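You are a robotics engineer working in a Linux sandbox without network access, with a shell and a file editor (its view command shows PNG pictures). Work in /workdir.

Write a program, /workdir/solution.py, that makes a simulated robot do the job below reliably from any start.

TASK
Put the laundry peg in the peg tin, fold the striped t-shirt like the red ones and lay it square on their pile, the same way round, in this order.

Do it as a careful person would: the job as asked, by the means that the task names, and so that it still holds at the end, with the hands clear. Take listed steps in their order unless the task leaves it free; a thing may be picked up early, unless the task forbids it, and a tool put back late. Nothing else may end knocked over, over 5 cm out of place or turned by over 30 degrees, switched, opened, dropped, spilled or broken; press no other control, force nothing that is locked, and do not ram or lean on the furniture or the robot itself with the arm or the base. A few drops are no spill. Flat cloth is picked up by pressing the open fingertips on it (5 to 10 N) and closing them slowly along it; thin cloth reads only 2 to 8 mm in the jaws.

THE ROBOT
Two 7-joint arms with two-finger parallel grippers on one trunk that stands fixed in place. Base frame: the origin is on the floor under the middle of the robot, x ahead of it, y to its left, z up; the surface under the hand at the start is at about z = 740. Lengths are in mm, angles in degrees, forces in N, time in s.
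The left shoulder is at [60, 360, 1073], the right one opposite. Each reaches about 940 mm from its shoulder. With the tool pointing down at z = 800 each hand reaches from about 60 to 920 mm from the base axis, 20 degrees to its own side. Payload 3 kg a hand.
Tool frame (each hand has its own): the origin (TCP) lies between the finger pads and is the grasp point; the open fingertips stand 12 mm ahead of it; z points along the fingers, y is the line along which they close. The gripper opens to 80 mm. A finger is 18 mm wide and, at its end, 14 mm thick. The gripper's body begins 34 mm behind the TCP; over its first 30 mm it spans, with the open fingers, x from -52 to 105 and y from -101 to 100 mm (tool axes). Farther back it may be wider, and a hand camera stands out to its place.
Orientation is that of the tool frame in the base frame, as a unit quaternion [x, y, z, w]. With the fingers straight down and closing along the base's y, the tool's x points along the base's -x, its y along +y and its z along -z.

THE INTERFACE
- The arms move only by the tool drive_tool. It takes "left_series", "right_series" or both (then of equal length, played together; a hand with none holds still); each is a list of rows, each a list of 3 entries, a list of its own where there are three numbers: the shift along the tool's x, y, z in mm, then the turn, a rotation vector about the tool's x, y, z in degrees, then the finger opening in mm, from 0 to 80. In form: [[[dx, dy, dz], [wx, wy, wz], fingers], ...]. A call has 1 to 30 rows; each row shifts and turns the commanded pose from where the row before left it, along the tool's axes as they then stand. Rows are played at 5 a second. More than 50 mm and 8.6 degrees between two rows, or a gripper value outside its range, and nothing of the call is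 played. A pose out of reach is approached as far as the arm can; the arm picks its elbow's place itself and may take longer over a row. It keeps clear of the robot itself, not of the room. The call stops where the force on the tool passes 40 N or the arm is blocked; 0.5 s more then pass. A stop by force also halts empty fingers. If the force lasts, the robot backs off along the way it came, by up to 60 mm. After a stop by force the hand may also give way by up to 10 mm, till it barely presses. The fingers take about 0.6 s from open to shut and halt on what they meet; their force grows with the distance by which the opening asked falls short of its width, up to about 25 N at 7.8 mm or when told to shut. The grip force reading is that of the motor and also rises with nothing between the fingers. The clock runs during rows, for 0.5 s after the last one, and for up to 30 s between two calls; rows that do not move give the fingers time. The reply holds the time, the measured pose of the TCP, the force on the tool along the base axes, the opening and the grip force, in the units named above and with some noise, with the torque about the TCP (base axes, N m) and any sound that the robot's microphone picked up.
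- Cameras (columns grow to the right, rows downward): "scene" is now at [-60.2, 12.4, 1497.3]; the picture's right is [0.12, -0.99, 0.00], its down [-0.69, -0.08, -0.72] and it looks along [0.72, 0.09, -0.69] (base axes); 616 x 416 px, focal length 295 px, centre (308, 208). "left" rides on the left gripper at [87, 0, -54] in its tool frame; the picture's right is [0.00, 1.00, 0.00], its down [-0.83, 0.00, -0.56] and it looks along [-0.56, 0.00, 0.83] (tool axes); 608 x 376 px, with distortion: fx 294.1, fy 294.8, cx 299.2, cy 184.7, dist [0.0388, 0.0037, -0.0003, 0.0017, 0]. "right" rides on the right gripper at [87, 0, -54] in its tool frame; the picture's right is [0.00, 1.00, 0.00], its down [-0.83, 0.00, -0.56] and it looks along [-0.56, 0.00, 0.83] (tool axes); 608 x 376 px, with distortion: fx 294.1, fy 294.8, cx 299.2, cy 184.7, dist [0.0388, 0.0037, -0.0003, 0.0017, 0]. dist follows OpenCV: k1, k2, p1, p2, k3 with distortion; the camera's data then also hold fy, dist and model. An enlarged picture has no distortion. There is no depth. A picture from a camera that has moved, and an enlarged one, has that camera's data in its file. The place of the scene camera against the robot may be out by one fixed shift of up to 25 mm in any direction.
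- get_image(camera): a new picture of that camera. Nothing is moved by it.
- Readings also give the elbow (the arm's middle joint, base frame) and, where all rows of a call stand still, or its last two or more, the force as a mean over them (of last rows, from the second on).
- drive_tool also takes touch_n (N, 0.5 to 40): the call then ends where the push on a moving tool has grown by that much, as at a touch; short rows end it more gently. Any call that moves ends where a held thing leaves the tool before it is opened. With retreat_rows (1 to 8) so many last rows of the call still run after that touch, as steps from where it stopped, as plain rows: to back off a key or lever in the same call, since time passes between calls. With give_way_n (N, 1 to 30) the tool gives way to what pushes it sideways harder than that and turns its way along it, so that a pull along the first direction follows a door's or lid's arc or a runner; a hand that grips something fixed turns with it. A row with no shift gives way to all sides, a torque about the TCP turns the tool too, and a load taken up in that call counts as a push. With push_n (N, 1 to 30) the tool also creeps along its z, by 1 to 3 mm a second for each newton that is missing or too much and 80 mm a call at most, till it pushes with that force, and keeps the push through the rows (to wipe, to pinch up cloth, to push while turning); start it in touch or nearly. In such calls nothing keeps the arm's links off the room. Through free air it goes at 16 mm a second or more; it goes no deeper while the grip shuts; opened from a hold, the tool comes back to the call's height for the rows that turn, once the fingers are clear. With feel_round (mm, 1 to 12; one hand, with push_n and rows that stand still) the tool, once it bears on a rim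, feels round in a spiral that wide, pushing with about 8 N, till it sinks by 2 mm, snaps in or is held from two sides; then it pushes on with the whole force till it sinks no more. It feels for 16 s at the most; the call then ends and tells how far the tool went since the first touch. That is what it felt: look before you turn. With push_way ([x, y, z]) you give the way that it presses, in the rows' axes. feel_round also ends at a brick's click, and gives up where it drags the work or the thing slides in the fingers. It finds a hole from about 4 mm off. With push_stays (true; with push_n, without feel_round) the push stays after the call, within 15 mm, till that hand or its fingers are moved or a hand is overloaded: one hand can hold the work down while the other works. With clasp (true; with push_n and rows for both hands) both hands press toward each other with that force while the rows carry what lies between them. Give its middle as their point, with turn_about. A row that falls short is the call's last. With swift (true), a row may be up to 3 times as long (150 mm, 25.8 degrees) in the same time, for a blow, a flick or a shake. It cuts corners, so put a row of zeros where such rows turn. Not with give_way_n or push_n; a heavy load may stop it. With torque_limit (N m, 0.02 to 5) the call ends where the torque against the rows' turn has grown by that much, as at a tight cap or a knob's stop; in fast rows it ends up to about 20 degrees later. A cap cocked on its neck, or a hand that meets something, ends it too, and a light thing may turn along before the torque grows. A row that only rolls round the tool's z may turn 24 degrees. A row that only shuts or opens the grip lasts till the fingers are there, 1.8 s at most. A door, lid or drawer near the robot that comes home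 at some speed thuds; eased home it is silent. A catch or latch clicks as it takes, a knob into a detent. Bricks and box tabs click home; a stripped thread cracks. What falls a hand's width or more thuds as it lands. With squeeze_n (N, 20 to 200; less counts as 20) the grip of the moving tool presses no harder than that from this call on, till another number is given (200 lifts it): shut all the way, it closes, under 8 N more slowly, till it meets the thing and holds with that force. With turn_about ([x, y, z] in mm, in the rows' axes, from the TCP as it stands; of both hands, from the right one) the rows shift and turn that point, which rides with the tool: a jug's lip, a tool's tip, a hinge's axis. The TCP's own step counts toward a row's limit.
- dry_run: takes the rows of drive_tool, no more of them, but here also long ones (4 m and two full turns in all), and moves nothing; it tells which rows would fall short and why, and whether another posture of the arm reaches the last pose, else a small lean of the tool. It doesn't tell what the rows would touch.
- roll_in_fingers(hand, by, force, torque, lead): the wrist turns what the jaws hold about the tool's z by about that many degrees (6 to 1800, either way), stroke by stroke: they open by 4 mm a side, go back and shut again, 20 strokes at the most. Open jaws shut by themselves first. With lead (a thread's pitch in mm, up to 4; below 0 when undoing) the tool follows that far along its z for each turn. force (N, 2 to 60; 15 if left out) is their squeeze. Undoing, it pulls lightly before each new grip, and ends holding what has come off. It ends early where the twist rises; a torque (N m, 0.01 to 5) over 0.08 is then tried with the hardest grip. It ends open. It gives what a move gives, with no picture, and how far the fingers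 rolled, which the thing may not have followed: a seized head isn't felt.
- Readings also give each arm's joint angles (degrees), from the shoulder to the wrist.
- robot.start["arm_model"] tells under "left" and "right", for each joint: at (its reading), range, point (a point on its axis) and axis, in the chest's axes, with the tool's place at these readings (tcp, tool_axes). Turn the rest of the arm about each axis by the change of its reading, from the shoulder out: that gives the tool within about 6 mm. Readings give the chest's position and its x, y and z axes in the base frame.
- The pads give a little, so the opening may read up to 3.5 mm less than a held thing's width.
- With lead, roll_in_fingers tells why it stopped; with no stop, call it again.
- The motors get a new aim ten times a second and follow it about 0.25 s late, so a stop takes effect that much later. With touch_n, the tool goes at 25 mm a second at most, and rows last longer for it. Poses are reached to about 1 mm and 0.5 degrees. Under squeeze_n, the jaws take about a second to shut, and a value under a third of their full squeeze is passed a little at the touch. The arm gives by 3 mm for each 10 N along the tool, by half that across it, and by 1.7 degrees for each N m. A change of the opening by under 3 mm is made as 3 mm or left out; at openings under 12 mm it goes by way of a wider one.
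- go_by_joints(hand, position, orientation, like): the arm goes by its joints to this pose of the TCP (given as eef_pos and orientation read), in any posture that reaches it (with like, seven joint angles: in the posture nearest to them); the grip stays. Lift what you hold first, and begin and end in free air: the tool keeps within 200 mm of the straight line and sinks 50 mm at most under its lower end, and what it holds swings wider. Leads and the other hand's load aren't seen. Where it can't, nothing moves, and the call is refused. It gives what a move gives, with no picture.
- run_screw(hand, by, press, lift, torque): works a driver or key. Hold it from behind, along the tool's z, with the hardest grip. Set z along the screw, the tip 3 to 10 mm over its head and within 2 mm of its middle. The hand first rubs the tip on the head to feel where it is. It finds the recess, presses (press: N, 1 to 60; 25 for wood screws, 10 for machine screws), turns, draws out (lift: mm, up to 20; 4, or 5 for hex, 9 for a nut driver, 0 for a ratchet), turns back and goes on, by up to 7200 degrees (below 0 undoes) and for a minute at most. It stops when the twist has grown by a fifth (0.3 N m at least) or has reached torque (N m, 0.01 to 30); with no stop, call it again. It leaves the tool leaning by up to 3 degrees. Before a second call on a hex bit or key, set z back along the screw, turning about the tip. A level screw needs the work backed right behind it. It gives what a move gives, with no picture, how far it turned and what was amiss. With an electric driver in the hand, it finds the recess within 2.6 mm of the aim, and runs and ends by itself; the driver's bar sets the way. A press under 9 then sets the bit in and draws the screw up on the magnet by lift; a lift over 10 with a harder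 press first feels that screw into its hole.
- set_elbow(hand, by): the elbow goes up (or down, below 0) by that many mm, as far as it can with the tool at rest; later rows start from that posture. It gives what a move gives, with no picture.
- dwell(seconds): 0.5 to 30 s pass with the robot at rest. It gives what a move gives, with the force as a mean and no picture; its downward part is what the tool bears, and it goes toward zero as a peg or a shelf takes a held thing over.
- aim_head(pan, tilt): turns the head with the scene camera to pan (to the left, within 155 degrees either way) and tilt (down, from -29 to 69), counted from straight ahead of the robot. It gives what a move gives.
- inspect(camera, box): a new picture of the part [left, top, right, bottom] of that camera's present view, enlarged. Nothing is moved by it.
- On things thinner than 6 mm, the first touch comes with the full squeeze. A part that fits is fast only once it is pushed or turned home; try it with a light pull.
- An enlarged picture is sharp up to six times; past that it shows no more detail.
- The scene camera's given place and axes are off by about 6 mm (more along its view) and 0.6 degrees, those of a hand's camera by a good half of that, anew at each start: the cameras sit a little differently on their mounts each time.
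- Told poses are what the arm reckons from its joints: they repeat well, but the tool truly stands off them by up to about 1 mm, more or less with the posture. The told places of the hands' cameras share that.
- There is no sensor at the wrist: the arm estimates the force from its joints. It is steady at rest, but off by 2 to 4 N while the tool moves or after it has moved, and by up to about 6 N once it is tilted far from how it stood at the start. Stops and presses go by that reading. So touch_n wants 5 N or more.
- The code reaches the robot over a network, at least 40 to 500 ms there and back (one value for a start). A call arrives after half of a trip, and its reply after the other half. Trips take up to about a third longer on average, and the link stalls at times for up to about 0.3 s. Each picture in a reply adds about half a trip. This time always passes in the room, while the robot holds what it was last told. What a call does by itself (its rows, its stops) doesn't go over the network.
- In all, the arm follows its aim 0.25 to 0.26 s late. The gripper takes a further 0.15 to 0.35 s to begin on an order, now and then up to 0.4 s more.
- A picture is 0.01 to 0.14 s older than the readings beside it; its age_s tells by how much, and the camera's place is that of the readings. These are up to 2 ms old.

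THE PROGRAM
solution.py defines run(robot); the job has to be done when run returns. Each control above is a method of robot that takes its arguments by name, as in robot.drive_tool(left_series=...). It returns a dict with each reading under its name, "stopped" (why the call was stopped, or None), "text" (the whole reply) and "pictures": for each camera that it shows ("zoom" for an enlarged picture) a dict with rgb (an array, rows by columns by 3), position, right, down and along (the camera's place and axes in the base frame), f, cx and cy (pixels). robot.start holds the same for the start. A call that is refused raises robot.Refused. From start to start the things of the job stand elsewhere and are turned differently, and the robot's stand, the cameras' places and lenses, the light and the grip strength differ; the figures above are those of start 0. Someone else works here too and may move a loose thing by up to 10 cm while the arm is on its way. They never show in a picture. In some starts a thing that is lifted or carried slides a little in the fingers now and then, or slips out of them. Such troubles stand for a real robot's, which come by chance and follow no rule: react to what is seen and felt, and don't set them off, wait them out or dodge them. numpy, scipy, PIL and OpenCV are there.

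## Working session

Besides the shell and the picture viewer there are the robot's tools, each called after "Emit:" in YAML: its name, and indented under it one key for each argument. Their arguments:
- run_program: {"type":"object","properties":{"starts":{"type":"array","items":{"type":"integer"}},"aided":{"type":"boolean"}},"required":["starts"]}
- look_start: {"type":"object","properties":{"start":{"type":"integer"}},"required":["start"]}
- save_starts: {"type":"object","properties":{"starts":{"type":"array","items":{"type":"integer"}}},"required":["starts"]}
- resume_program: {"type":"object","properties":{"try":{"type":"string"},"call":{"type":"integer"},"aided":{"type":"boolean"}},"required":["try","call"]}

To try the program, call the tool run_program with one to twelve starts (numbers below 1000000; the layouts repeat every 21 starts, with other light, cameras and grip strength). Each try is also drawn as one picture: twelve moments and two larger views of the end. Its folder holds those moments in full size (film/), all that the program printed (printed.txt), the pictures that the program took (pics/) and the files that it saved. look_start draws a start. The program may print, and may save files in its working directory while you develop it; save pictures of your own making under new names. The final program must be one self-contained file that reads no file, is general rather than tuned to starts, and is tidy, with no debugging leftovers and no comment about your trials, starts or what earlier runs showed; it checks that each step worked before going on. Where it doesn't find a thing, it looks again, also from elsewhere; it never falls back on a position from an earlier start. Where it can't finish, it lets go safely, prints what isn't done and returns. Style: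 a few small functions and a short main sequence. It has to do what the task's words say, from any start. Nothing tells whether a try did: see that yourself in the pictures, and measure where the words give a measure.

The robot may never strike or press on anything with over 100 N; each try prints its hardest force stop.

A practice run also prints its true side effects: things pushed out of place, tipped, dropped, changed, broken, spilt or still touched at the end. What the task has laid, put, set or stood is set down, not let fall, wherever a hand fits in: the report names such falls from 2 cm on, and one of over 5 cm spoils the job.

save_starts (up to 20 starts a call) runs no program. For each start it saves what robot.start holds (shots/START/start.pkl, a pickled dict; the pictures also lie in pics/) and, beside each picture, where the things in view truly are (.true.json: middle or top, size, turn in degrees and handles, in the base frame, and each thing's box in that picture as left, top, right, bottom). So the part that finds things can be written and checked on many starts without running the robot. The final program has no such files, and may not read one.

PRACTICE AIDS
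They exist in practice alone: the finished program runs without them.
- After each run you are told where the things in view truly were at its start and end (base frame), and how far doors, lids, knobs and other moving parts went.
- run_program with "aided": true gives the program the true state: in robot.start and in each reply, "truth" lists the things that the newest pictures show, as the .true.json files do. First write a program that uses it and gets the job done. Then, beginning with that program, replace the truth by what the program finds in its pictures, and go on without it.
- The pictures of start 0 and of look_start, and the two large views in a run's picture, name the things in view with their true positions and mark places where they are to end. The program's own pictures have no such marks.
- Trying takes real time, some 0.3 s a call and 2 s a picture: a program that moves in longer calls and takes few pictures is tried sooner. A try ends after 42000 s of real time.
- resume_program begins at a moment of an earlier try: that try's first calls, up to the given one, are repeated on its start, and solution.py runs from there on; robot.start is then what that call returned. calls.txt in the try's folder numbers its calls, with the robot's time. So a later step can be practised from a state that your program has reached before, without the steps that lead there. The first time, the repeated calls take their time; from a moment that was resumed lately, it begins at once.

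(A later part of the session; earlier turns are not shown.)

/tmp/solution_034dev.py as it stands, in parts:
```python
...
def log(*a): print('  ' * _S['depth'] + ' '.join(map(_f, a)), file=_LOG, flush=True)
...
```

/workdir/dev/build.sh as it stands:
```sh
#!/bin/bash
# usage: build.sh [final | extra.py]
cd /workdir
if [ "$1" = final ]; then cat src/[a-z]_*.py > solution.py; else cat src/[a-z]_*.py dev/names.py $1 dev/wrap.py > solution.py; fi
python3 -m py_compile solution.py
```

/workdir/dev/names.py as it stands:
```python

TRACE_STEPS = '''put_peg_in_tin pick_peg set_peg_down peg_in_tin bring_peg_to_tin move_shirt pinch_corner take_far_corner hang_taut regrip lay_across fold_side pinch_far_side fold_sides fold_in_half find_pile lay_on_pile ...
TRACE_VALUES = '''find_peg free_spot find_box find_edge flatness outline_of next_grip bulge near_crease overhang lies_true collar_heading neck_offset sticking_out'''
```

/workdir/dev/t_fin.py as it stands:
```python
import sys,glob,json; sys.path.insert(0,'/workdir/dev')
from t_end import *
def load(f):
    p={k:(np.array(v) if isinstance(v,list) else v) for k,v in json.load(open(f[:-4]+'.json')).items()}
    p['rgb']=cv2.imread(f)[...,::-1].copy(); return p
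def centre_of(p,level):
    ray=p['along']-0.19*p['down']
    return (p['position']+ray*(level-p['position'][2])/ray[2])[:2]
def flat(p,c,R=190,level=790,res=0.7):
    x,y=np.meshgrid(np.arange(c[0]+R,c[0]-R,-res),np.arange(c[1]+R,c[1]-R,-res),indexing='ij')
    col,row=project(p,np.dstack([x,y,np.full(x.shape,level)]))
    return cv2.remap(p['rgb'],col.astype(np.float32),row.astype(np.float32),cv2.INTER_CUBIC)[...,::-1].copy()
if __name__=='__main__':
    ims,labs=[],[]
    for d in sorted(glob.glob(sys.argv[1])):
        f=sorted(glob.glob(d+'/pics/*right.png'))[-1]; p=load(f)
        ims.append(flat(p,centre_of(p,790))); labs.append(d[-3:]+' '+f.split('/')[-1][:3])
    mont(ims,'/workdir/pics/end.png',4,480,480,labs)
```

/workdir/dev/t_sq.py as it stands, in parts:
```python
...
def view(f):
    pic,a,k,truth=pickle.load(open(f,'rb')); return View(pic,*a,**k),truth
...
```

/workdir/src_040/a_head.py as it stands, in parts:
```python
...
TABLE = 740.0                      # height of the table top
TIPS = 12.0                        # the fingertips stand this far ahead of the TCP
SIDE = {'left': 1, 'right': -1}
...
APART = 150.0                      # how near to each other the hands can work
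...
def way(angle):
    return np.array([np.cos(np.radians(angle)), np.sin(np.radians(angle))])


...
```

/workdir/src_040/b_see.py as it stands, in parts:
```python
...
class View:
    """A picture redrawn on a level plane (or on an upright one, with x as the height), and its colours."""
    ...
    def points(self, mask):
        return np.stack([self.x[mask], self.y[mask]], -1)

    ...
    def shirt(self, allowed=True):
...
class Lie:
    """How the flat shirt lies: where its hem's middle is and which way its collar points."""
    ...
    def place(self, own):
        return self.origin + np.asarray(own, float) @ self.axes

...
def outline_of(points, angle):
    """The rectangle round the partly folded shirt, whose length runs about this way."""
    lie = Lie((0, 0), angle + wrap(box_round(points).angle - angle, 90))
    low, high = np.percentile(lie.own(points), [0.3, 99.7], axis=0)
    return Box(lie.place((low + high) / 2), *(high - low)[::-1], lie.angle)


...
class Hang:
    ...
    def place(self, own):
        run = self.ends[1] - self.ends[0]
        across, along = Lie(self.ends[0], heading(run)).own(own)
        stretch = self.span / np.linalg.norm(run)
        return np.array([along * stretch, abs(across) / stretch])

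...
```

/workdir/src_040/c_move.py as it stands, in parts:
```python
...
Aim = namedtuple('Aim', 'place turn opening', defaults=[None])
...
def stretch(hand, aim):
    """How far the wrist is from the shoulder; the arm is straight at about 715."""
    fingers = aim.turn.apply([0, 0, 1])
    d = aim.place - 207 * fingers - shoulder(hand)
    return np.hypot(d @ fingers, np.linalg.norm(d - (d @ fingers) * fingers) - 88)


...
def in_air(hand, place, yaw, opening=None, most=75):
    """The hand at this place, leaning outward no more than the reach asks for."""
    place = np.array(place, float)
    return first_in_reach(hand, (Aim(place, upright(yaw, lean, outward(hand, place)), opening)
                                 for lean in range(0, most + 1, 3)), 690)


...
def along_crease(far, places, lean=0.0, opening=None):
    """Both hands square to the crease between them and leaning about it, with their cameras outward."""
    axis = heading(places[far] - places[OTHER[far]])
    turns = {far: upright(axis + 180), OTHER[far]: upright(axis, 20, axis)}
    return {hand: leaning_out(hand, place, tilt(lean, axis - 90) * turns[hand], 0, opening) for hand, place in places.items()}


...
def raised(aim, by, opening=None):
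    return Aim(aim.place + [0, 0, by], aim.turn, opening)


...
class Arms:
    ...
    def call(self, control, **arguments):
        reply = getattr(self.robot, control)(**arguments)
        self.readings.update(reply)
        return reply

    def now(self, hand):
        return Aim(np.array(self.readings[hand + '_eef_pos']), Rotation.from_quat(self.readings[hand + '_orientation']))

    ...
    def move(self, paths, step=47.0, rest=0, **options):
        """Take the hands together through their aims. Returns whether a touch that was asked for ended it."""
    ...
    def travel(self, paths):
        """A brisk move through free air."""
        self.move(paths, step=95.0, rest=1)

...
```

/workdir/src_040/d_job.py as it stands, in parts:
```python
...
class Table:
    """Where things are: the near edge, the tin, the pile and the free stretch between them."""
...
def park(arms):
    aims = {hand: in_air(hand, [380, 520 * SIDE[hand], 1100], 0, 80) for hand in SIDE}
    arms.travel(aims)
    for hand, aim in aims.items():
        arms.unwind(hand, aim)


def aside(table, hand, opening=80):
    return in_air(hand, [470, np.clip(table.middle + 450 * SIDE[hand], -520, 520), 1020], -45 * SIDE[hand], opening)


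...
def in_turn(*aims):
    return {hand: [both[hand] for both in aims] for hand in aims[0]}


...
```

View /workdir/pics/m.png

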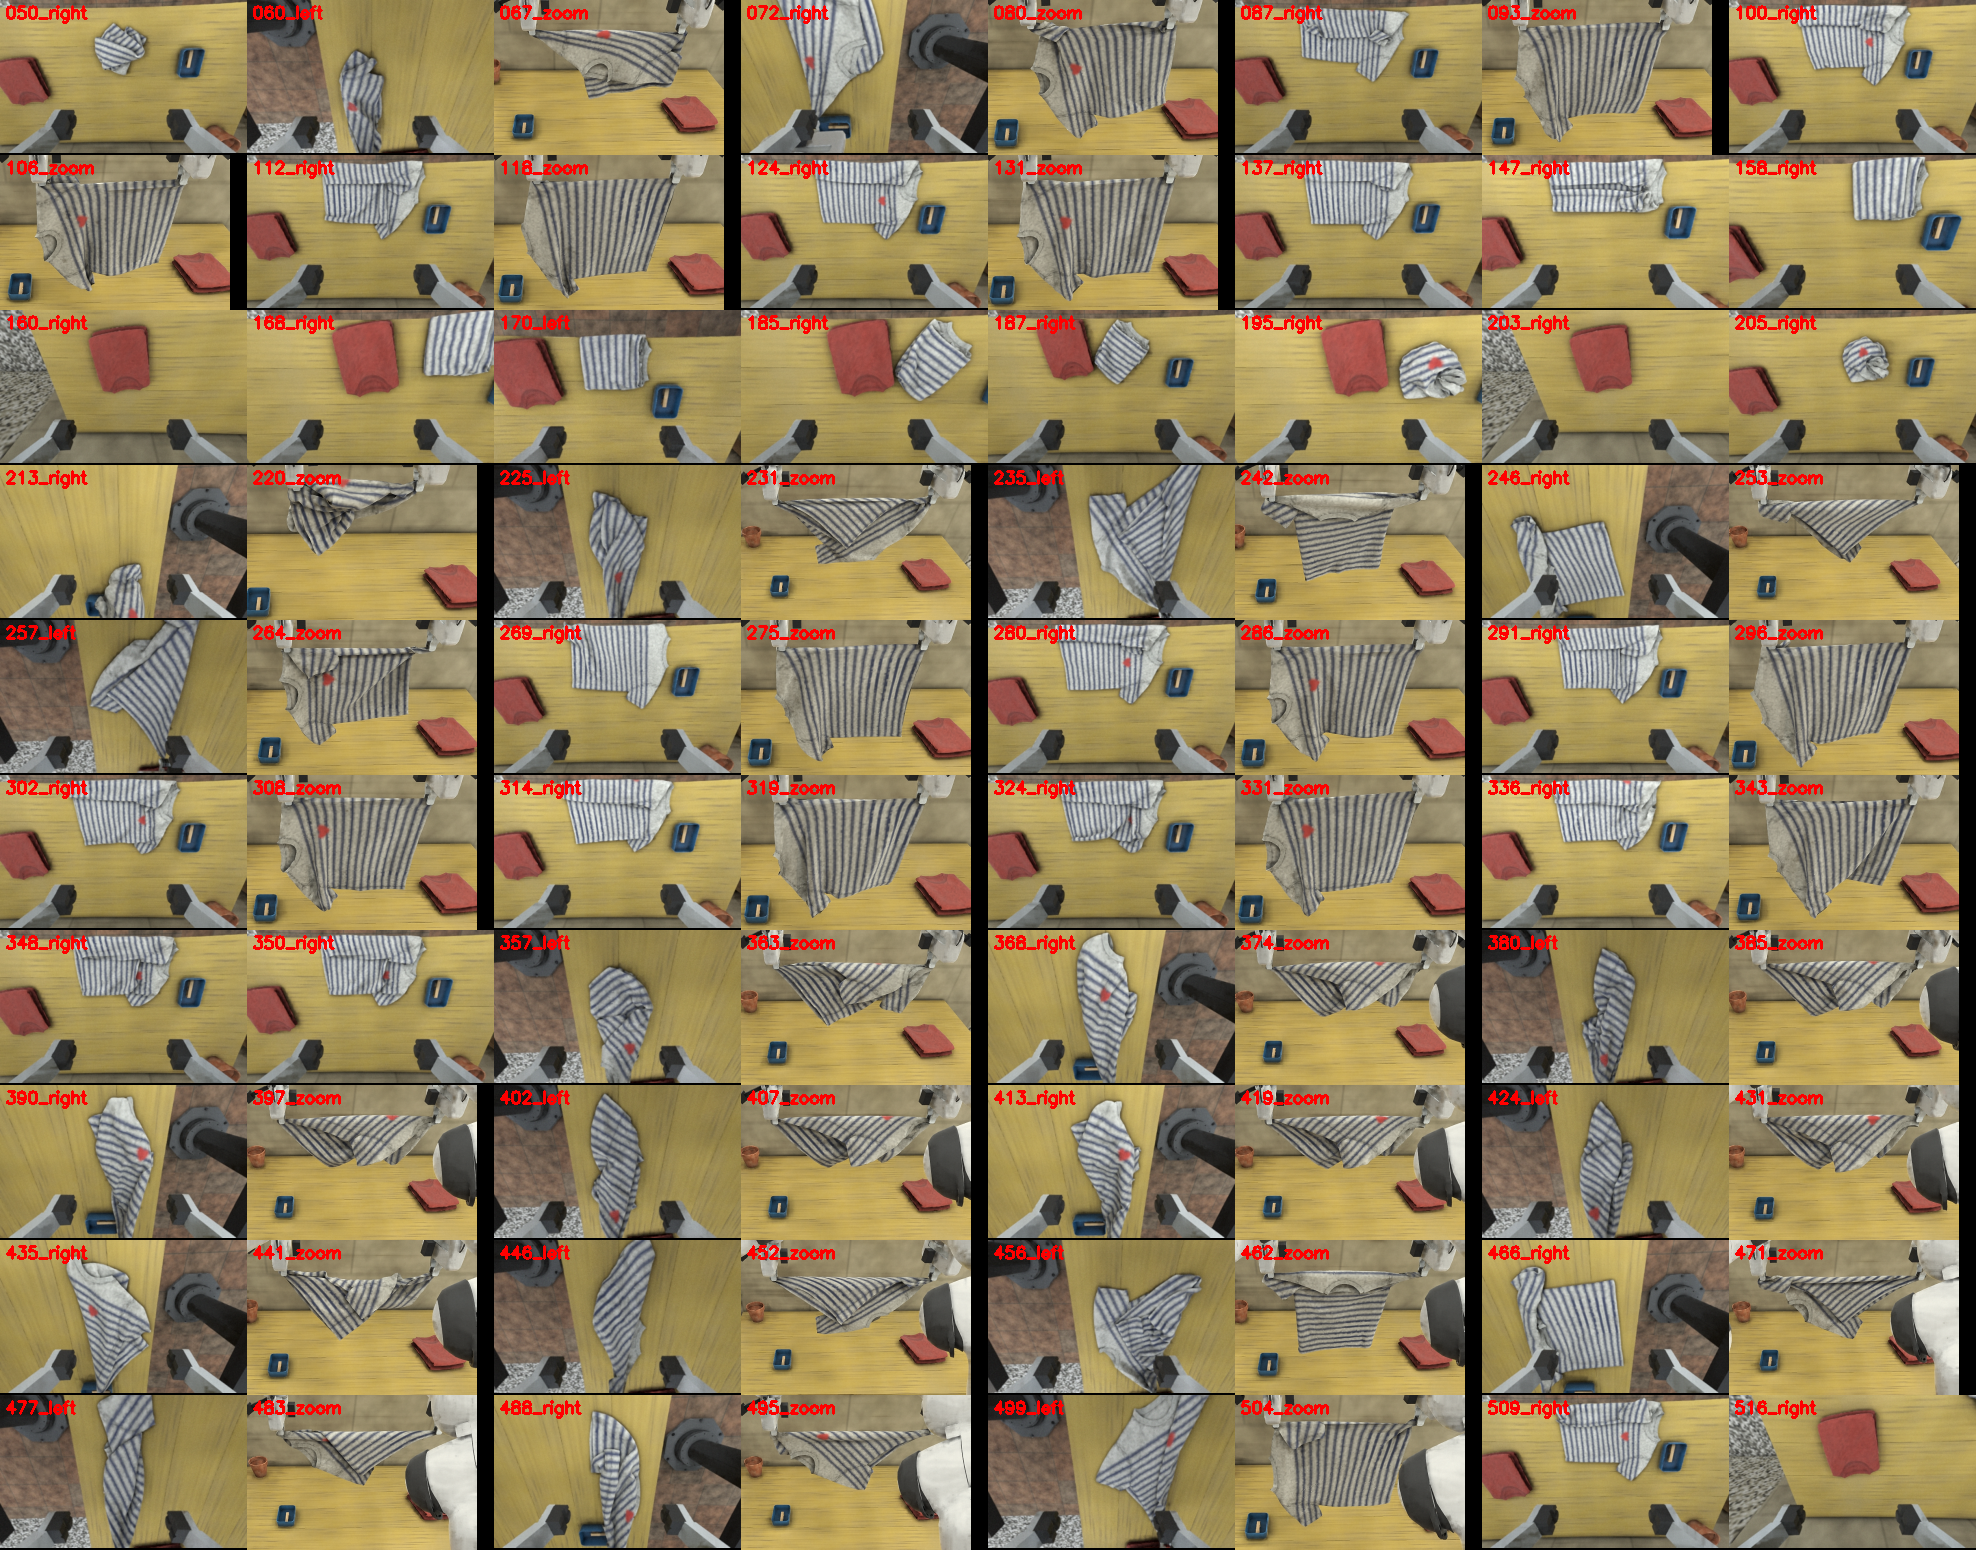

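```bash
cd /workdir; cat > dev/t_carry.py <<'E'
import sys,glob,json; sys.path.insert(0,'/workdir/dev')
from t_fin import *
for d in sorted(glob.glob('runs/040_*')):
    for f in sorted(glob.glob(d+'/pics/*left.png'))[1:]:
        p=load(f)
        if abs(p['position'][2]-1140)>6 or abs(p['right'][1]-1)>0.02: continue
        c=centre_of(p,762); view=View(p,c-[220,240],c+[220,240],TABLE+22,2.0)
        try: pts=view.points(view.shirt())
        except Trouble: continue
        box=outline_of(pts,90); lie=Lie(box.centre,box.angle)
        spots={h:lie.place([a,-box.length/2+26-20.5]) for h,a in(('left',75),('right',-75))}
        aims=along_crease('left',{h:np.append(s,752) for h,s in spots.items()})
        print(d[-3:],f[-12:-9],box.centre.round(),round(box.length),round(box.width),round(box.angle),{h:(a.place[:2].round().tolist(),a.turn.apply([0,0,1]).round(2).tolist(),round(stretch(h,a))) for h,a in aims.items()})
E
python3 dev/t_carry.py; grep -A7 "> carry_to_pile" runs/038_*/log.txt | grep "push_n" | sed 's/.*start//' | cut -c1-220; sed -n '138,153p' runs/040_start243/calls.txt | awk '{printf "%s:%s%s ", $1,$2,substr($4,1,2)}'; python3 - <<'E'
import pickle,glob
for f in sorted(glob.glob('/workdir/shots/*/start.pkl'))[:40]:
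    s=pickle.load(open(f,'rb')); print(f.split('/')[-2],int(f.split('/')[-2])%21,s['chest position'],s['chest axes'][0], end=' | ')
E
```

```text
234 299 [628.  72.] 210 178 90 {'left': ([703.0, -27.0], [0.0, 0.0, -1.0], 673), 'right': ([553.0, -27.0], [0.34, 0.0, -0.94], 477)}
235 175 [624.  48.] 212 196 87 {'left': ([694.0, -56.0], [0.0, 0.0, -1.0], 680), 'right': ([544.0, -48.0], [0.34, -0.02, -0.94], 460)}
238 161 [613.  68.] 227 176 93 {'left': ([694.0, -35.0], [0.0, 0.0, -1.0], 669), 'right': ([544.0, -44.0], [0.34, 0.02, -0.94], 459)}
239 410 [596. -35.] 217 181 89 {'left': ([669.0, -139.0], [0.05, -0.04, -1.0], 696), 'right': ([519.0, -136.0], [0.34, -0.01, -0.94], 395)}
241 177 [632.  69.] 213 186 90 {'left': ([707.0, -32.0], [0.0, 0.0, -1.0], 678), 'right': ([557.0, -32.0], [0.34, 0.0, -0.94], 477)}
242 323 [618.  81.] 215 182 96 {'left': ([704.0, -12.0], [0.0, 0.0, -1.0], 666), 'right': ([555.0, -28.0], [0.34, 0.04, -0.94], 475)}
243 170 [600. -32.] 214 174 91 {'left': ([678.0, -132.0], [0.05, -0.04, -1.0], 698), 'right': ([528.0, -135.0], [0.34, 0.01, -0.94], 402)}
246 173 [623.  70.] 221 178 99 {'left': ([714.0, -21.0], [0.0, 0.0, -1.0], 679), 'right': ([566.0, -46.0], [0.34, 0.06, -0.94], 472)}
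246 314 [623.  73.] 216 188 90 {'left': ([698.0, -29.0], [0.0, 0.0, -1.0], 669), 'right': ([548.0, -29.0], [0.34, 0.0, -0.94], 472)}
247 227 [620.  61.] 212 182 90 {'left': ([695.0, -40.0], [0.0, 0.0, -1.0], 672), 'right': ([545.0, -40.0], [0.34, 0.0, -0.94], 464)}
247 421 [622.  52.] 226 190 90 {'left': ([697.0, -56.0], [0.0, 0.0, -1.0], 683), 'right': ([547.0, -56.0], [0.34, 0.0, -0.94], 456)}
248 222 [627.  59.] 222 179 95 {'left': ([711.0, -40.0], [0.0, 0.0, -1.0], 686), 'right': ([562.0, -53.0], [0.34, 0.03, -0.94], 467)}
248 381 [619.  58.] 221 179 93 {'left': ([699.0, -42.0], [0.0, 0.0, -1.0], 677), 'right': ([549.0, -51.0], [0.34, 0.02, -0.94], 459)}
250 158 [617.  64.] 221 182 91 {'left': ([693.0, -41.0], [0.0, 0.0, -1.0], 671), 'right': ([543.0, -42.0], [0.34, 0.0, -0.94], 461)}
251 138 [626.  63.] 208 186 90 {'left': ([701.0, -35.0], [0.0, 0.0, -1.0], 675), 'right': ([551.0, -35.0], [0.34, 0.0, -0.94], 471)}
210/log.txt-      #208 t507.1 r8793 push_n L[706,-13,760] F[-2,-2,7] w5.8 g21 q[7,67,34,69,-38,55,-127] R[561,-30,763] F[2,0,5] w3.6 g21 q[50,39,-16,124,-15,1,47] 
211/log.txt-      #217 t474.6 r8637 push_n L[705,-11,761] F[1,-2,7] w4.4 g41 q[6,67,35,70,-41,55,-131] R[559,-14,760] F[2,-2,5] w3.4 g41 q[45,39,-13,120,-35,6,70] 
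212/log.txt-      #126 t247.4 r3936 push_n L[702,-10,762] F[2,0,6] w4.9 g44 q[14,62,22,73,-25,50,-134] R[557,-19,760] F[0,0,5] w5.4 g44 q[45,39,-13,122,-35,4,67] 
213/log.txt-      #123 t290.6 r5125 push_n L[691,-12,762] F[0,-2,4] w3.3 g28 q[6,64,34,75,-40,52,-130] R[545,-11,762] F[0,1,5] w6.4 g29 q[47,38,-14,122,-36,6,72] 
215/log.txt-      #272 t571.5 r10158 push_n L[716,-36,761] F[-1,1,4] w2.2 g33 q[10,72,37,60,-41,59,-128] R[572,-46,761] F[-1,2,6] w6.4 g33 q[49,39,-16,124,-6,0,39] 
216/log.txt-      #145 t355.3 r6241 push_n L[741,20,760] F[1,-1,4] w4.5 g33 q[10,67,26,64,-30,55,-131] R[596,-4,762] F[0,0,4] w5.4 g33 q[51,43,-16,116,6,5,26] 
217/log.txt-      #226 t512.8 r9179 push_n L[694,11,763] F[0,-3,5] w6.5 g29 q[4,62,34,78,-39,51,-130] R[549,7,761] F[-2,-3,7] w5.3 g29 q[35,39,-2,117,-54,12,84] 
219/log.txt-      #119 t233.7 r3861 push_n L[711,8,760] F[1,-1,6] w5.7 g27 q[4,66,36,72,-40,54,-129] R[564,-1,759] F[0,-1,4] w6.5 g27 q[52,41,-16,120,-11,4,47] 
222/log.txt-      #138 t268.9 r3923 push_n L[674,-109,762] F[-1,-3,5] w1.9 g40 q[20,70,29,61,-33,55,-129] R[526,-107,760] F[1,-2,5] w6.0 g40 q[49,35,-24,134,-45,-5,76] 
223/log.txt-      #134 t264.0 r3953 push_n L[709,13,761] F[0,-2,3] w3.6 g33 q[16,59,16,75,-19,48,-132] R[565,-11,759] F[1,1,4] w4.3 g33 q[49,40,-15,122,-11,1,41] 
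224/log.txt-      #118 t226.0 r4030 push_n L[688,8,762] F[0,-2,6] w5.3 g26 q[13,58,21,80,-25,47,-132] R[542,-7,763] F[-4,3,3] w6.1 g26 q[52,38,-16,124,-22,2,56] 
138:298.0ge 139:301.2dr 140:304.5dr 141:307.1dr 142:310.6dr 143:312.0dr 144:314.9dr 145:320.7dr 146:322.5dr 147:325.2dr 148:328.4dr 149:330.4dr 150:332.1dr 151:332.4ge 152:334.4dr 153:334.6ge 0 0 [0.0, 0.2, 1072.9] [1.0, -0.0004, 0.0] | 1 1 [-0.1, -0.3, 1072.9] [1.0, -0.0004, 0.0] | 10 10 [-0.2, -0.1, 1073.0] [1.0, 0.0, 0.0] | 11 11 [-0.0, 0.1, 1073.0] [1.0, -0.0004, 0.0] | 12 12 [-0.1, 0.1, 1073.0] [1.0, 0.0, 0.0] | 13 13 [-0.0, -0.0, 1072.8] [1.0, -0.0004, 0.0] | 14 14 [0.0, 0.1, 1073.1] [1.0, 0.0, 0.0] | 15 15 [0.1, -0.1, 1072.9] [1.0, 0.0, 0.0] | 16 16 [-0.1, -0.0, 1073.0] [1.0, 0.0, 0.0] | 17 17 [0.1, 0.1, 1072.9] [1.0, 0.0, 0.0] | 18 18 [-0.1, -0.2, 1073.1] [1.0, 0.0, 0.0] | 19 19 [-0.1, 0.2, 1073.0] [1.0, -0.0004, 0.0] | 2 2 [0.0, 0.2, 1072.9] [1.0, 0.0, 0.0] | 20 20 [0.0, -0.0, 1073.0] [1.0, 0.0, 0.0] | 2000 5 [-0.1, -0.1, 1072.9] [1.0, -0.0004, 0.0] | 2001 6 [-0.1, 0.1, 1073.1] [1.0, -0.0004, 0.0] | 2002 7 [0.1, -0.0, 1073.0] [1.0, -0.0004, 0.0] | 2003 8 [0.1, 0.1, 1072.8] [1.0, 0.0, 0.0] | 2004 9 [-0.0, -0.1, 1073.1] [1.0, -0.0004, 0.0] | 2005 10 [-0.2, 0.0, 1073.1] [1.0, -0.0004, 0.0] | 2006 11 [0.2, -0.1, 1073.1] [1.0, -0.0004, 0.0] | 2007 12 [0.0, 0.0, 1073.0] [1.0, 0.0, 0.0] | 2008 13 [0.1, -0.1, 1073.0] [1.0, 0.0, 0.0] | 2009 14 [-0.1, 0.0, 1073.1] [1.0, -0.0004, 0.0] | 2010 15 [-0.0, -0.1, 1072.8] [1.0, -0.0004, 0.0] | 2011 16 [-0.0, -0.2, 1073.0] [1.0, -0.0004, 0.0] | 2012 17 [-0.2, -0.1, 1073.1] [1.0, 0.0, 0.0] | 2013 18 [-0.1, -0.1, 1073.1] [1.0, 0.0, 0.0] | 2014 19 [0.0, -0.1, 1073.0] [1.0, -0.0004, 0.0] | 2015 20 [0.1, -0.1, 1073.2] [1.0, 0.0, 0.0] | 2016 0 [0.2, -0.2, 1073.0] [1.0, -0.0004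, 0.0] | 2017 1 [-0.2, -0.2, 1072.8] [1.0, -0.0004, 0.0] | 2018 2 [0.0, -0.1, 1072.9] [1.0, -0.0004, 0.0] | 2019 3 [-0.0, -0.1, 1073.1] [1.0, 0.0, 0.0] | 21 0 [0.2, -0.1, 1073.0] [1.0, -0.0004, 0.0] | 22 1 [-0.2, -0.1, 1073.0] [1.0, 0.0, 0.0] | 23 2 [0.0, -0.1, 1073.0] [1.0, -0.0004, 0.0] | 3 3 [-0.1, -0.0, 1072.9] [1.0, -0.0004, 0.0] | 4 4 [0.1, -0.0, 1073.2] [1.0, -0.0004, 0.0] | 5 5 [0.1, 0.1, 1073.0] [1.0, -0.0004, 0.0] | 
```

```bash
cd /workdir; python3 - <<'E'
import pickle
s=pickle.load(open('/workdir/shots/0/start.pkl','rb'))
for h in('left','right'): print(h,s['arm_model'][h])
E
for s in 234 235 238 239 241 242 243 246 247 248 250 251; do echo -n "$s: "; grep go_by runs/040_start$s/calls.txt | awk '{printf "%s ",$1}'; echo; done; grep -B1 -A9 "> carry_to_pile" runs/038_start2{12,13,17,22}/log.txt | grep "#" | sed 's/.*start//' | cut -c1-220
```

```text
left {'at': [0.55, -14.4, -0.15, 134.28, -0.05, 60.15, 0.37], 'range': [[-164.0, 164.0], [-99.0, 99.0], [-164.0, 164.0], [6.0, 174.0], [-164.0, 164.0], [-33.0, 179.0], [-209.0, 119.0]], 'point': [[60.0, 360.0, 0.0], [60.0, 360.0, 0.0], [-18.6, 360.8, 306.1], [61.3, 360.2, 326.6], [435.4, 357.5, 206.9], [435.4, 357.5, 206.9], [523.3, 356.8, 99.8]], 'axis': [[0.0, 0.0, -1.0], [0.0096, 1.0, 0.0], [0.2487, -0.0024, -0.9686], [0.007, 1.0, -0.0007], [-0.8671, 0.0064, 0.4981], [0.0074, 1.0, 0.0], [0.0005, 0.0, 1.0]], 'slides': [False, False, False, False, False, False, False], 'tcp': [523.3, 356.9, -0.2], 'tool_axes': [[-1.0, 0.0009, 0.0005], [0.0009, 1.0, 0.0], [-0.0005, 0.0, -1.0]]}
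right {'at': [15.34, 16.77, 4.51, 97.53, -1.43, 65.76, 20.27], 'range': [[-164.0, 164.0], [-99.0, 99.0], [-164.0, 164.0], [6.0, 174.0], [-164.0, 164.0], [-33.0, 179.0], [-209.0, 119.0]], 'point': [[60.0, -360.0, 0.0], [60.0, -360.0, 0.0], [147.9, -335.9, 302.6], [222.1, -308.8, 278.8], [583.1, -177.8, 196.3], [583.1, -177.8, 196.3], [665.7, -147.4, 89.3]], 'axis': [[0.0, 0.0, 1.0], [-0.2645, 0.9644, 0.0], [0.2782, 0.0763, 0.9575], [-0.3364, 0.9415, 0.0227], [0.8555, 0.3155, -0.4106], [-0.3461, 0.9382, 0.0], [-0.0001, -0.0001, -1.0]], 'slides': [False, False, False, False, False, False, False], 'tcp': [665.7, -147.4, -10.7], 'tool_axes': [[-1.0, 0.0004, 0.0001], [0.0004, 1.0, -0.0001], [-0.0001, -0.0001, -1.0]]}
234: 265 
235: 21 153 170 
238: 157 
239: 359 
241: 154 171 
242: 289 
243: 462 
246: 142 151 278 
247: 45 72 351 390 
248: 194 342 371 
250: 139 
251: 122 
212/log.txt-      #122 t236.6 r3774 swift L[380,520,1099] F[1,0,-1] w80.1 g0 q[-56,-39,25,148,17,70,-42] R[380,-520,1100] F[1,0,-1] w79.9 g0 q[-12,-36,-13,148,-8,68,-19] 
212/log.txt-      #123 t239.0 r3781 hand position orientation like 
212/log.txt-      #124 t242.1 r3788 swift L[700,100,882] F[-1,2,0] w80.1 g0 q[6,39,20,93,-16,51,-145] R[550,-171,881] F[2,1,-1] w79.9 g0 q[25,12,-7,143,-31,7,44] 
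212/log.txt-      #125 t244.0 r3804 squeeze_n swift L[702,-31,772] F[2,2,2] w41.0 g0 q[16,63,22,69,-25,53,-133] R[551,-40,772] F[0,-1,0] w41.0 g0 q[44,35,-14,125,-36,3,66] 
212/log.txt-      #126 t247.4 r3936 push_n L[702,-10,762] F[2,0,6] w4.9 g44 q[14,62,22,73,-25,50,-134] R[557,-19,760] F[0,0,5] w5.4 g44 q[45,39,-13,122,-35,4,67] 
212/log.txt-    #127 t252.8 r4138 L[758,-143,1006] F[2,-1,-2] w3.7 g44 q[40,54,-1,53,-29,50,-24] R[790,-287,1006] F[-1,1,-1] w5.3 g44 q[-26,30,33,101,19,30,-122] 
213/log.txt-      #120 t280.9 r4966 swift L[382,521,1099] F[0,-1,-2] w80.1 g0 q[-53,-38,23,148,15,69,-40] R[380,-520,1101] F[0,0,1] w79.6 g0 q[-4,-38,-20,148,-12,69,-15] 
213/log.txt-      #121 t284.3 r4974 swift L[692,100,883] F[0,1,-1] w80.1 g0 q[-12,45,42,94,-35,55,-137] R[540,-164,880] F[-1,-1,0] w79.6 g0 q[31,11,-11,144,-34,8,52] 
213/log.txt-      #122 t287.0 r5012 squeeze_n swift L[691,-31,772] F[0,1,1] w40.9 g0 q[8,65,34,72,-39,55,-129] R[540,-32,772] F[0,0,2] w40.7 g0 q[47,35,-15,126,-38,4,72] 
213/log.txt-      #123 t290.6 r5125 push_n L[691,-12,762] F[0,-2,4] w3.3 g28 q[6,64,34,75,-40,52,-130] R[545,-11,762] F[0,1,5] w6.4 g29 q[47,38,-14,122,-36,6,72] 
213/log.txt-    #124 t296.4 r5306 L[753,-141,1010] F[1,0,-2] w2.9 g28 q[33,54,12,52,-40,55,-21] R[782,-290,1010] F[2,-2,1] w5.5 g28 q[-21,27,27,103,27,30,-127] 
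213/log.txt-    #125 t299.9 r5440 L[531,-180,812] F[2,-1,1] w2.9 g28 q[39,47,15,91,-45,42,4] R[561,-327,813] F[2,-1,1] w5.5 g28 q[-41,27,43,140,49,8,-156] 
217/log.txt-      #223 t504.3 r9073 swift L[378,519,1100] F[0,0,0] w80.0 g0 q[-54,-39,24,148,16,70,-40] R[380,-520,1100] F[2,-2,1] w80.0 g0 q[-23,-36,-3,148,-2,68,-25] 
217/log.txt-      #224 t507.5 r9080 swift L[692,121,879] F[0,0,1] w80.0 g0 q[-14,44,41,96,-34,54,-138] R[546,-144,880] F[-2,-2,0] w80.0 g0 q[15,13,5,140,-44,11,60] 
217/log.txt-      #225 t509.3 r9090 squeeze_n swift L[693,-9,773] F[0,0,1] w40.9 g0 q[6,63,35,75,-39,53,-130] R[544,-12,772] F[-1,-1,0] w40.9 g0 q[34,36,-2,120,-55,11,84] 
217/log.txt-      #226 t512.8 r9179 push_n L[694,11,763] F[0,-3,5] w6.5 g29 q[4,62,34,78,-39,51,-130] R[549,7,761] F[-2,-3,7] w5.3 g29 q[35,39,-2,117,-54,12,84] 
217/log.txt-    #227 t518.8 r9367 L[745,-144,1001] F[0,-1,-1] w5.6 g29 q[34,56,12,51,-40,58,-21] R[777,-290,1000] F[0,-1,-1] w5.0 g29 q[-44,37,52,105,-3,27,-109] 
217/log.txt-    #228 t522.2 r9471 L[531,-184,812] F[0,-2,2] w5.3 g29 q[40,48,15,89,-45,43,5] R[564,-332,813] F[2,0,3] w5.0 g29 q[-58,36,51,143,-6,4,-116] 
222/log.txt-      #134 t258.1 r3758 swift L[380,520,1100] F[0,0,-1] w79.4 g0 q[-64,-42,32,147,22,72,-46] R[380,-520,1099] F[0,0,-1] w79.7 g0 q[-13,-36,-12,148,-8,68,-20] 
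222/log.txt-      #135 t260.0 r3763 hand position orientation like 
222/log.txt-      #136 t263.2 r3770 swift L[670,1,882] F[0,-1,-1] w79.4 g0 q[10,42,25,89,-21,51,-138] R[523,-259,882] F[-1,0,0] w79.7 g0 q[21,6,-14,152,-34,2,41] 
222/log.txt-      #137 t265.3 r3791 squeeze_n swift L[674,-128,772] F[1,-1,-1] w40.6 g0 q[22,71,29,55,-33,58,-129] R[522,-128,771] F[0,0,-1] w40.8 g0 q[49,32,-27,137,-47,-6,76] 
222/log.txt-      #138 t268.9 r3923 push_n L[674,-109,762] F[-1,-3,5] w1.9 g40 q[20,70,29,61,-33,55,-129] R[526,-107,760] F[1,-2,5] w6.0 g40 q[49,35,-24,134,-45,-5,76] 
222/log.txt-    #139 t274.3 r4100 L[758,-208,1005] F[-1,-2,-1] w1.9 g40 q[44,59,-6,52,-40,32,-2] R[791,-358,1007] F[-1,2,-1] w5.3 g40 q[-11,27,9,98,39,39,-139] 
```

```bash
cd /workdir; cat > dev/fk.py <<'E'
import pickle,numpy as np
from scipy.spatial.transform import Rotation as R
M=pickle.load(open('/workdir/shots/0/start.pkl','rb'))['arm_model']
def fk(hand,q):
    m=M[hand]; P=np.array(m['point']+[m['tcp']],float); A=np.array(m['axis']); T=np.array(m['tool_axes'])
    for i in range(7):
        r=R.from_rotvec(A[i]/np.linalg.norm(A[i])*np.radians(q[i]-m['at'][i]))
        P[i+1:]=P[i]+r.apply(P[i+1:]-P[i]); A[i+1:]=r.apply(A[i+1:]) if i<6 else A[i+1:]; T=r.apply(T)
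    P[:,2]+=1073
    z=T[2]; top=P[7]-207*z
    return dict(upper=(P[0],P[2]),elbow=(P[3]-50*A[3],P[3]+50*A[3]),fore=(P[3],P[4]),w6=(P[4]-50*A[5],P[4]+50*A[5]),w7=(top-50*z,top+100*z),hand=(P[7]-70*z-70*T[1],P[7]-70*z+70*T[1]))
def seg(a,b):
    t=np.linspace(0,1,25)[:,None]; A=a[0]+t*(a[1]-a[0]); B=b[0]+t*(b[1]-b[0])
    return np.linalg.norm(A[:,None]-B[None],axis=2).min()
def gaps(ql,qr,n=3):
    L,Rr=fk('left',ql),fk('right',qr)
    g=sorted((round(seg(L[a],Rr[b])),a,b) for a in L for b in Rr if (a,b)!=('hand','hand'))
    return g[:n]
if __name__=='__main__':
    import sys,re
    for l in sys.stdin:
        q=re.findall(r'q\[([-\d,]+)\]',l)
        if len(q)==2:
            ql,qr=[list(map(int,x.split(','))) for x in q]
            print(l[:40].strip(),ql,qr,gaps(ql,qr),'elbowL',fk('left',ql)['fore'][0].round(),'R',fk('right',qr)['fore'][0].round())
E
grep -A9 "> carry_to_pile" runs/038_*/log.txt runs/034_*/log.txt | grep "push_n" | sed 's/.*start//' | python3 dev/fk.py; grep -l "blocked" runs/*/log.txt
```

```text
210/log.txt-      #208 t507.1 r8793 push [7, 67, 34, 69, -38, 55, -127] [50, 39, -16, 124, -15, 1, 47] [(134, 'w6', 'w7'), (165, 'w6', 'hand'), (174, 'fore', 'w7')] elbowL [ 370.  276. 1134.] R [ 245. -175. 1269.]
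211/log.txt-      #217 t474.6 r8637 push [6, 67, 35, 70, -41, 55, -131] [45, 39, -13, 120, -35, 6, 70] [(123, 'w6', 'w7'), (155, 'w6', 'hand'), (163, 'fore', 'w7')] elbowL [ 371.  280. 1134.] R [ 258. -188. 1268.]
212/log.txt-      #126 t247.4 r3936 push [14, 62, 22, 73, -25, 50, -134] [45, 39, -13, 122, -35, 4, 67] [(125, 'w6', 'w7'), (161, 'fore', 'w7'), (163, 'w6', 'hand')] elbowL [ 358.  254. 1154.] R [ 258. -188. 1268.]
213/log.txt-      #123 t290.6 r5125 push [6, 64, 34, 75, -40, 52, -130] [47, 38, -14, 122, -36, 6, 72] [(122, 'w6', 'w7'), (158, 'w6', 'hand'), (163, 'fore', 'w7')] elbowL [ 367.  281. 1150.] R [ 250. -185. 1273.]
215/log.txt-      #272 t571.5 r10158 pus [10, 72, 37, 60, -41, 59, -128] [49, 39, -16, 124, -6, 0, 39] [(119, 'w6', 'w7'), (155, 'w6', 'hand'), (157, 'fore', 'w7')] elbowL [ 367.  255. 1108.] R [ 248. -178. 1269.]
216/log.txt-      #145 t355.3 r6241 push [10, 67, 26, 64, -30, 55, -131] [51, 43, -16, 116, 6, 5, 26] [(124, 'w6', 'w7'), (156, 'w6', 'hand'), (164, 'fore', 'w7')] elbowL [ 369.  269. 1128.] R [ 250. -162. 1250.]
217/log.txt-      #226 t512.8 r9179 push [4, 62, 34, 78, -39, 51, -130] [35, 39, -2, 117, -54, 12, 84] [(124, 'w6', 'w7'), (153, 'w6', 'w6'), (164, 'fore', 'w7')] elbowL [ 367.  292. 1161.] R [ 277. -212. 1267.]
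219/log.txt-      #119 t233.7 r3861 push [4, 66, 36, 72, -40, 54, -129] [52, 41, -16, 120, -11, 4, 47] [(126, 'w6', 'w7'), (164, 'fore', 'w7'), (166, 'w6', 'hand')] elbowL [ 372.  290. 1141.] R [ 242. -164. 1259.]
222/log.txt-      #138 t268.9 r3923 push [20, 70, 29, 61, -33, 55, -129] [49, 35, -24, 134, -45, -5, 76] [(121, 'w6', 'w7'), (156, 'w6', 'hand'), (161, 'fore', 'w7')] elbowL [ 349.  212. 1113.] R [ 245. -199. 1289.]
223/log.txt-      #134 t264.0 r3953 push [16, 59, 16, 75, -19, 48, -132] [49, 40, -15, 122, -11, 1, 41] [(126, 'w6', 'w7'), (162, 'w6', 'hand'), (168, 'fore', 'w7')] elbowL [ 353.  252. 1168.] R [ 249. -175. 1264.]
224/log.txt-      #118 t226.0 r4030 push [13, 58, 21, 80, -25, 47, -132] [52, 38, -16, 124, -22, 2, 56] [(122, 'w6', 'w7'), (155, 'w6', 'hand'), (160, 'fore', 'w7')] elbowL [ 354.  262. 1175.] R [ 236. -171. 1273.]
86/log.txt-      #289 t630.1 r13890 push [13, 66, 23, 66, -26, 53, -134] [48, 41, -15, 119, -11, 4, 42] [(117, 'w6', 'w7'), (150, 'w6', 'hand'), (156, 'fore', 'w7')] elbowL [ 364.  257. 1132.] R [ 255. -176. 1259.]
88/log.txt-      #129 t236.4 r4951 push_ [6, 66, 35, 71, -40, 55, -128] [50, 39, -17, 122, -23, 3, 58] [(123, 'w6', 'w7'), (156, 'w6', 'hand'), (164, 'fore', 'w7')] elbowL [ 369.  280. 1140.] R [ 246. -176. 1269.]
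89/log.txt-      #244 t528.6 r11660 push [6, 76, 46, 59, -53, 59, -123] [43, 39, -14, 124, -23, -1, 50] [(128, 'w6', 'w7'), (158, 'w6', 'hand'), (173, 'fore', 'w7')] elbowL [ 373.  267. 1094.] R [ 265. -197. 1268.]
92/log.txt-      #179 t396.8 r9260 push_ [16, 71, 34, 61, -40, 56, -122] [47, 35, -20, 136, -19, -8, 46] [(129, 'w6', 'w7'), (157, 'w6', 'hand'), (174, 'w7', 'hand')] elbowL [ 356.  227. 1111.] R [ 248. -200. 1287.]
97/log.txt-      #231 t536.6 r11109 push [10, 62, 27, 75, -31, 50, -135] [36, 39, -3, 117, -52, 11, 83] [(117, 'w6', 'w7'), (142, 'w6', 'w6'), (150, 'fore', 'w7')] elbowL [ 362.  269. 1156.] R [ 275. -209. 1267.]
runs/014_start4/log.txt
runs/014_start5/log.txt
runs/014_start8/log.txt
runs/015_start5/log.txt
```

```bash
cd /workdir; cat > dev/x5.py <<'E'

LIKE = {'+': [-54, -39, 24, 148, 16, 70, -40], '0': [-26, -35, 0, 150, 0, 60, -26], '-': [-3, -38, -22, 148, -14, 69, -14]}
def trial(arms, table, centre, length, pl, pr):
    log('=====', str(centre), pl, pr, NEAR)
    park(arms)
    for hand, k in (('left', pl), ('right', pr)):
        aim = in_air(hand, [380, 520 * SIDE[hand], 1100], 0, 80)
        arms.call('go_by_joints', hand=hand, position=aim.place.tolist(), orientation=aim.turn.as_quat().tolist(), like=LIKE[k])
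    spots = {h: np.array([centre[0] + 75 * SIDE[h], centre[1] - length / 2 + 26]) for h in SIDE}
    aims = along_crease('left', {h: np.append(s - [0, 20], 752) for h, s in spots.items()})
    try:
        arms.travel({hand: [aside(table, hand), Aim(aim.place + [0, 130 * SIDE[hand], 130], aim.turn)] for hand, aim in aims.items()})
        arms.move({hand: [raised(aim, 19 + z, 41) for z in (65, 65, 25, 0)] for hand, aim in aims.items()}, step=95)
        arms.move({hand: Aim(aim.place + [0, 20, 9], aim.turn) for hand, aim in aims.items()})
        start = (spots['left'] + spots['right']) / 2
        def both(middle, turned, z, lean=0):
            half = APART / 2 * way(turned * 102)
            return along_crease('left', {'left': np.append(middle + half, z + TIPS), 'right': np.append(middle - half, z + TIPS)}, lean)
        arms.move(in_turn(both(start + [0, 30], 0, TABLE + 100), both(start + [0, 30], 0.25, TABLE + 195)), step=30)
    except Trouble as t:
        log('TROUBLE', t); print(centre, pl, pr, t)
    arms.travel({hand: Aim(arms.now(hand).place + [0, 130 * SIDE[hand], 60], arms.now(hand).turn) for hand in SIDE})
NEAR = 20
def dev_run(robot):
    arms = Arms.__new__(Arms)
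    arms.robot, arms.readings, arms.opening, arms.newest = robot, dict(robot.start), {h: 80.0 for h in SIDE}, 'left'
    table = Table.__new__(Table); table.middle = -80.
    for centre, length in (((620, 61), 212), ((600, -32), 214)):
        for pl, pr in ('00', '++', '-+', '--', '+-'):
            trial(arms, table, centre, length, pl, pr)
E
dev/build.sh dev/x5.py
```

```text
(no output)
```

Emit:
resume_program:
  try: "040_start250"
  call: 1

```text
start 250: the program ran to its end; ended at 207 s after 91 calls; force stops 0; side effects: none; picture: runs/041_start250/film.png
truly, at the start (base frame, mm): laundry peg middle [657.0, -74.0, 748.0], turned 5.0 degrees; tin top [740.0, 400.0, 744.0], turned 0.0 degrees; striped t-shirt middle [781.0, 111.0, 762.0], its own corners (two of the hem, then the upper outer ends) [[728.0, 96.0, 743.0], [786.0, 116.0, 742.0], [804.0, 45.0, 741.0], [755.0, 232.0, 742.0]], the middle of its top edge [832.0, 139.0, 742.0], 22% lying open; peg tin middle [740.0, 400.0, 757.0], turned 0.0 degrees; folded red t-shirt middle [712.0, -268.0, 771.0], turned -89.0 degrees; folded red t-shirt middle [711.0, -266.0, 750.0], turned -92.0 degrees
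truly, at the end (base frame, mm): laundry peg middle [658.0, -49.0, 746.0], turned -2.0 degrees; tin top [740.0, 400.0, 744.0], turned 0.0 degrees; striped t-shirt middle [781.0, 111.0, 762.0], its own corners (two of the hem, then the upper outer ends) [[728.0, 96.0, 743.0], [786.0, 116.0, 742.0], [804.0, 45.0, 741.0], [755.0, 232.0, 742.0]], the middle of its top edge [832.0, 139.0, 742.0], 22% lying open; folded red t-shirt middle [712.0, -268.0, 771.0], turned -89.0 degrees; folded red t-shirt middle [711.0, -266.0, 750.0], turned -92.0 degrees; peg tin middle [740.0, 400.0, 757.0], turned 0.0 degrees
sim time 207.1
```

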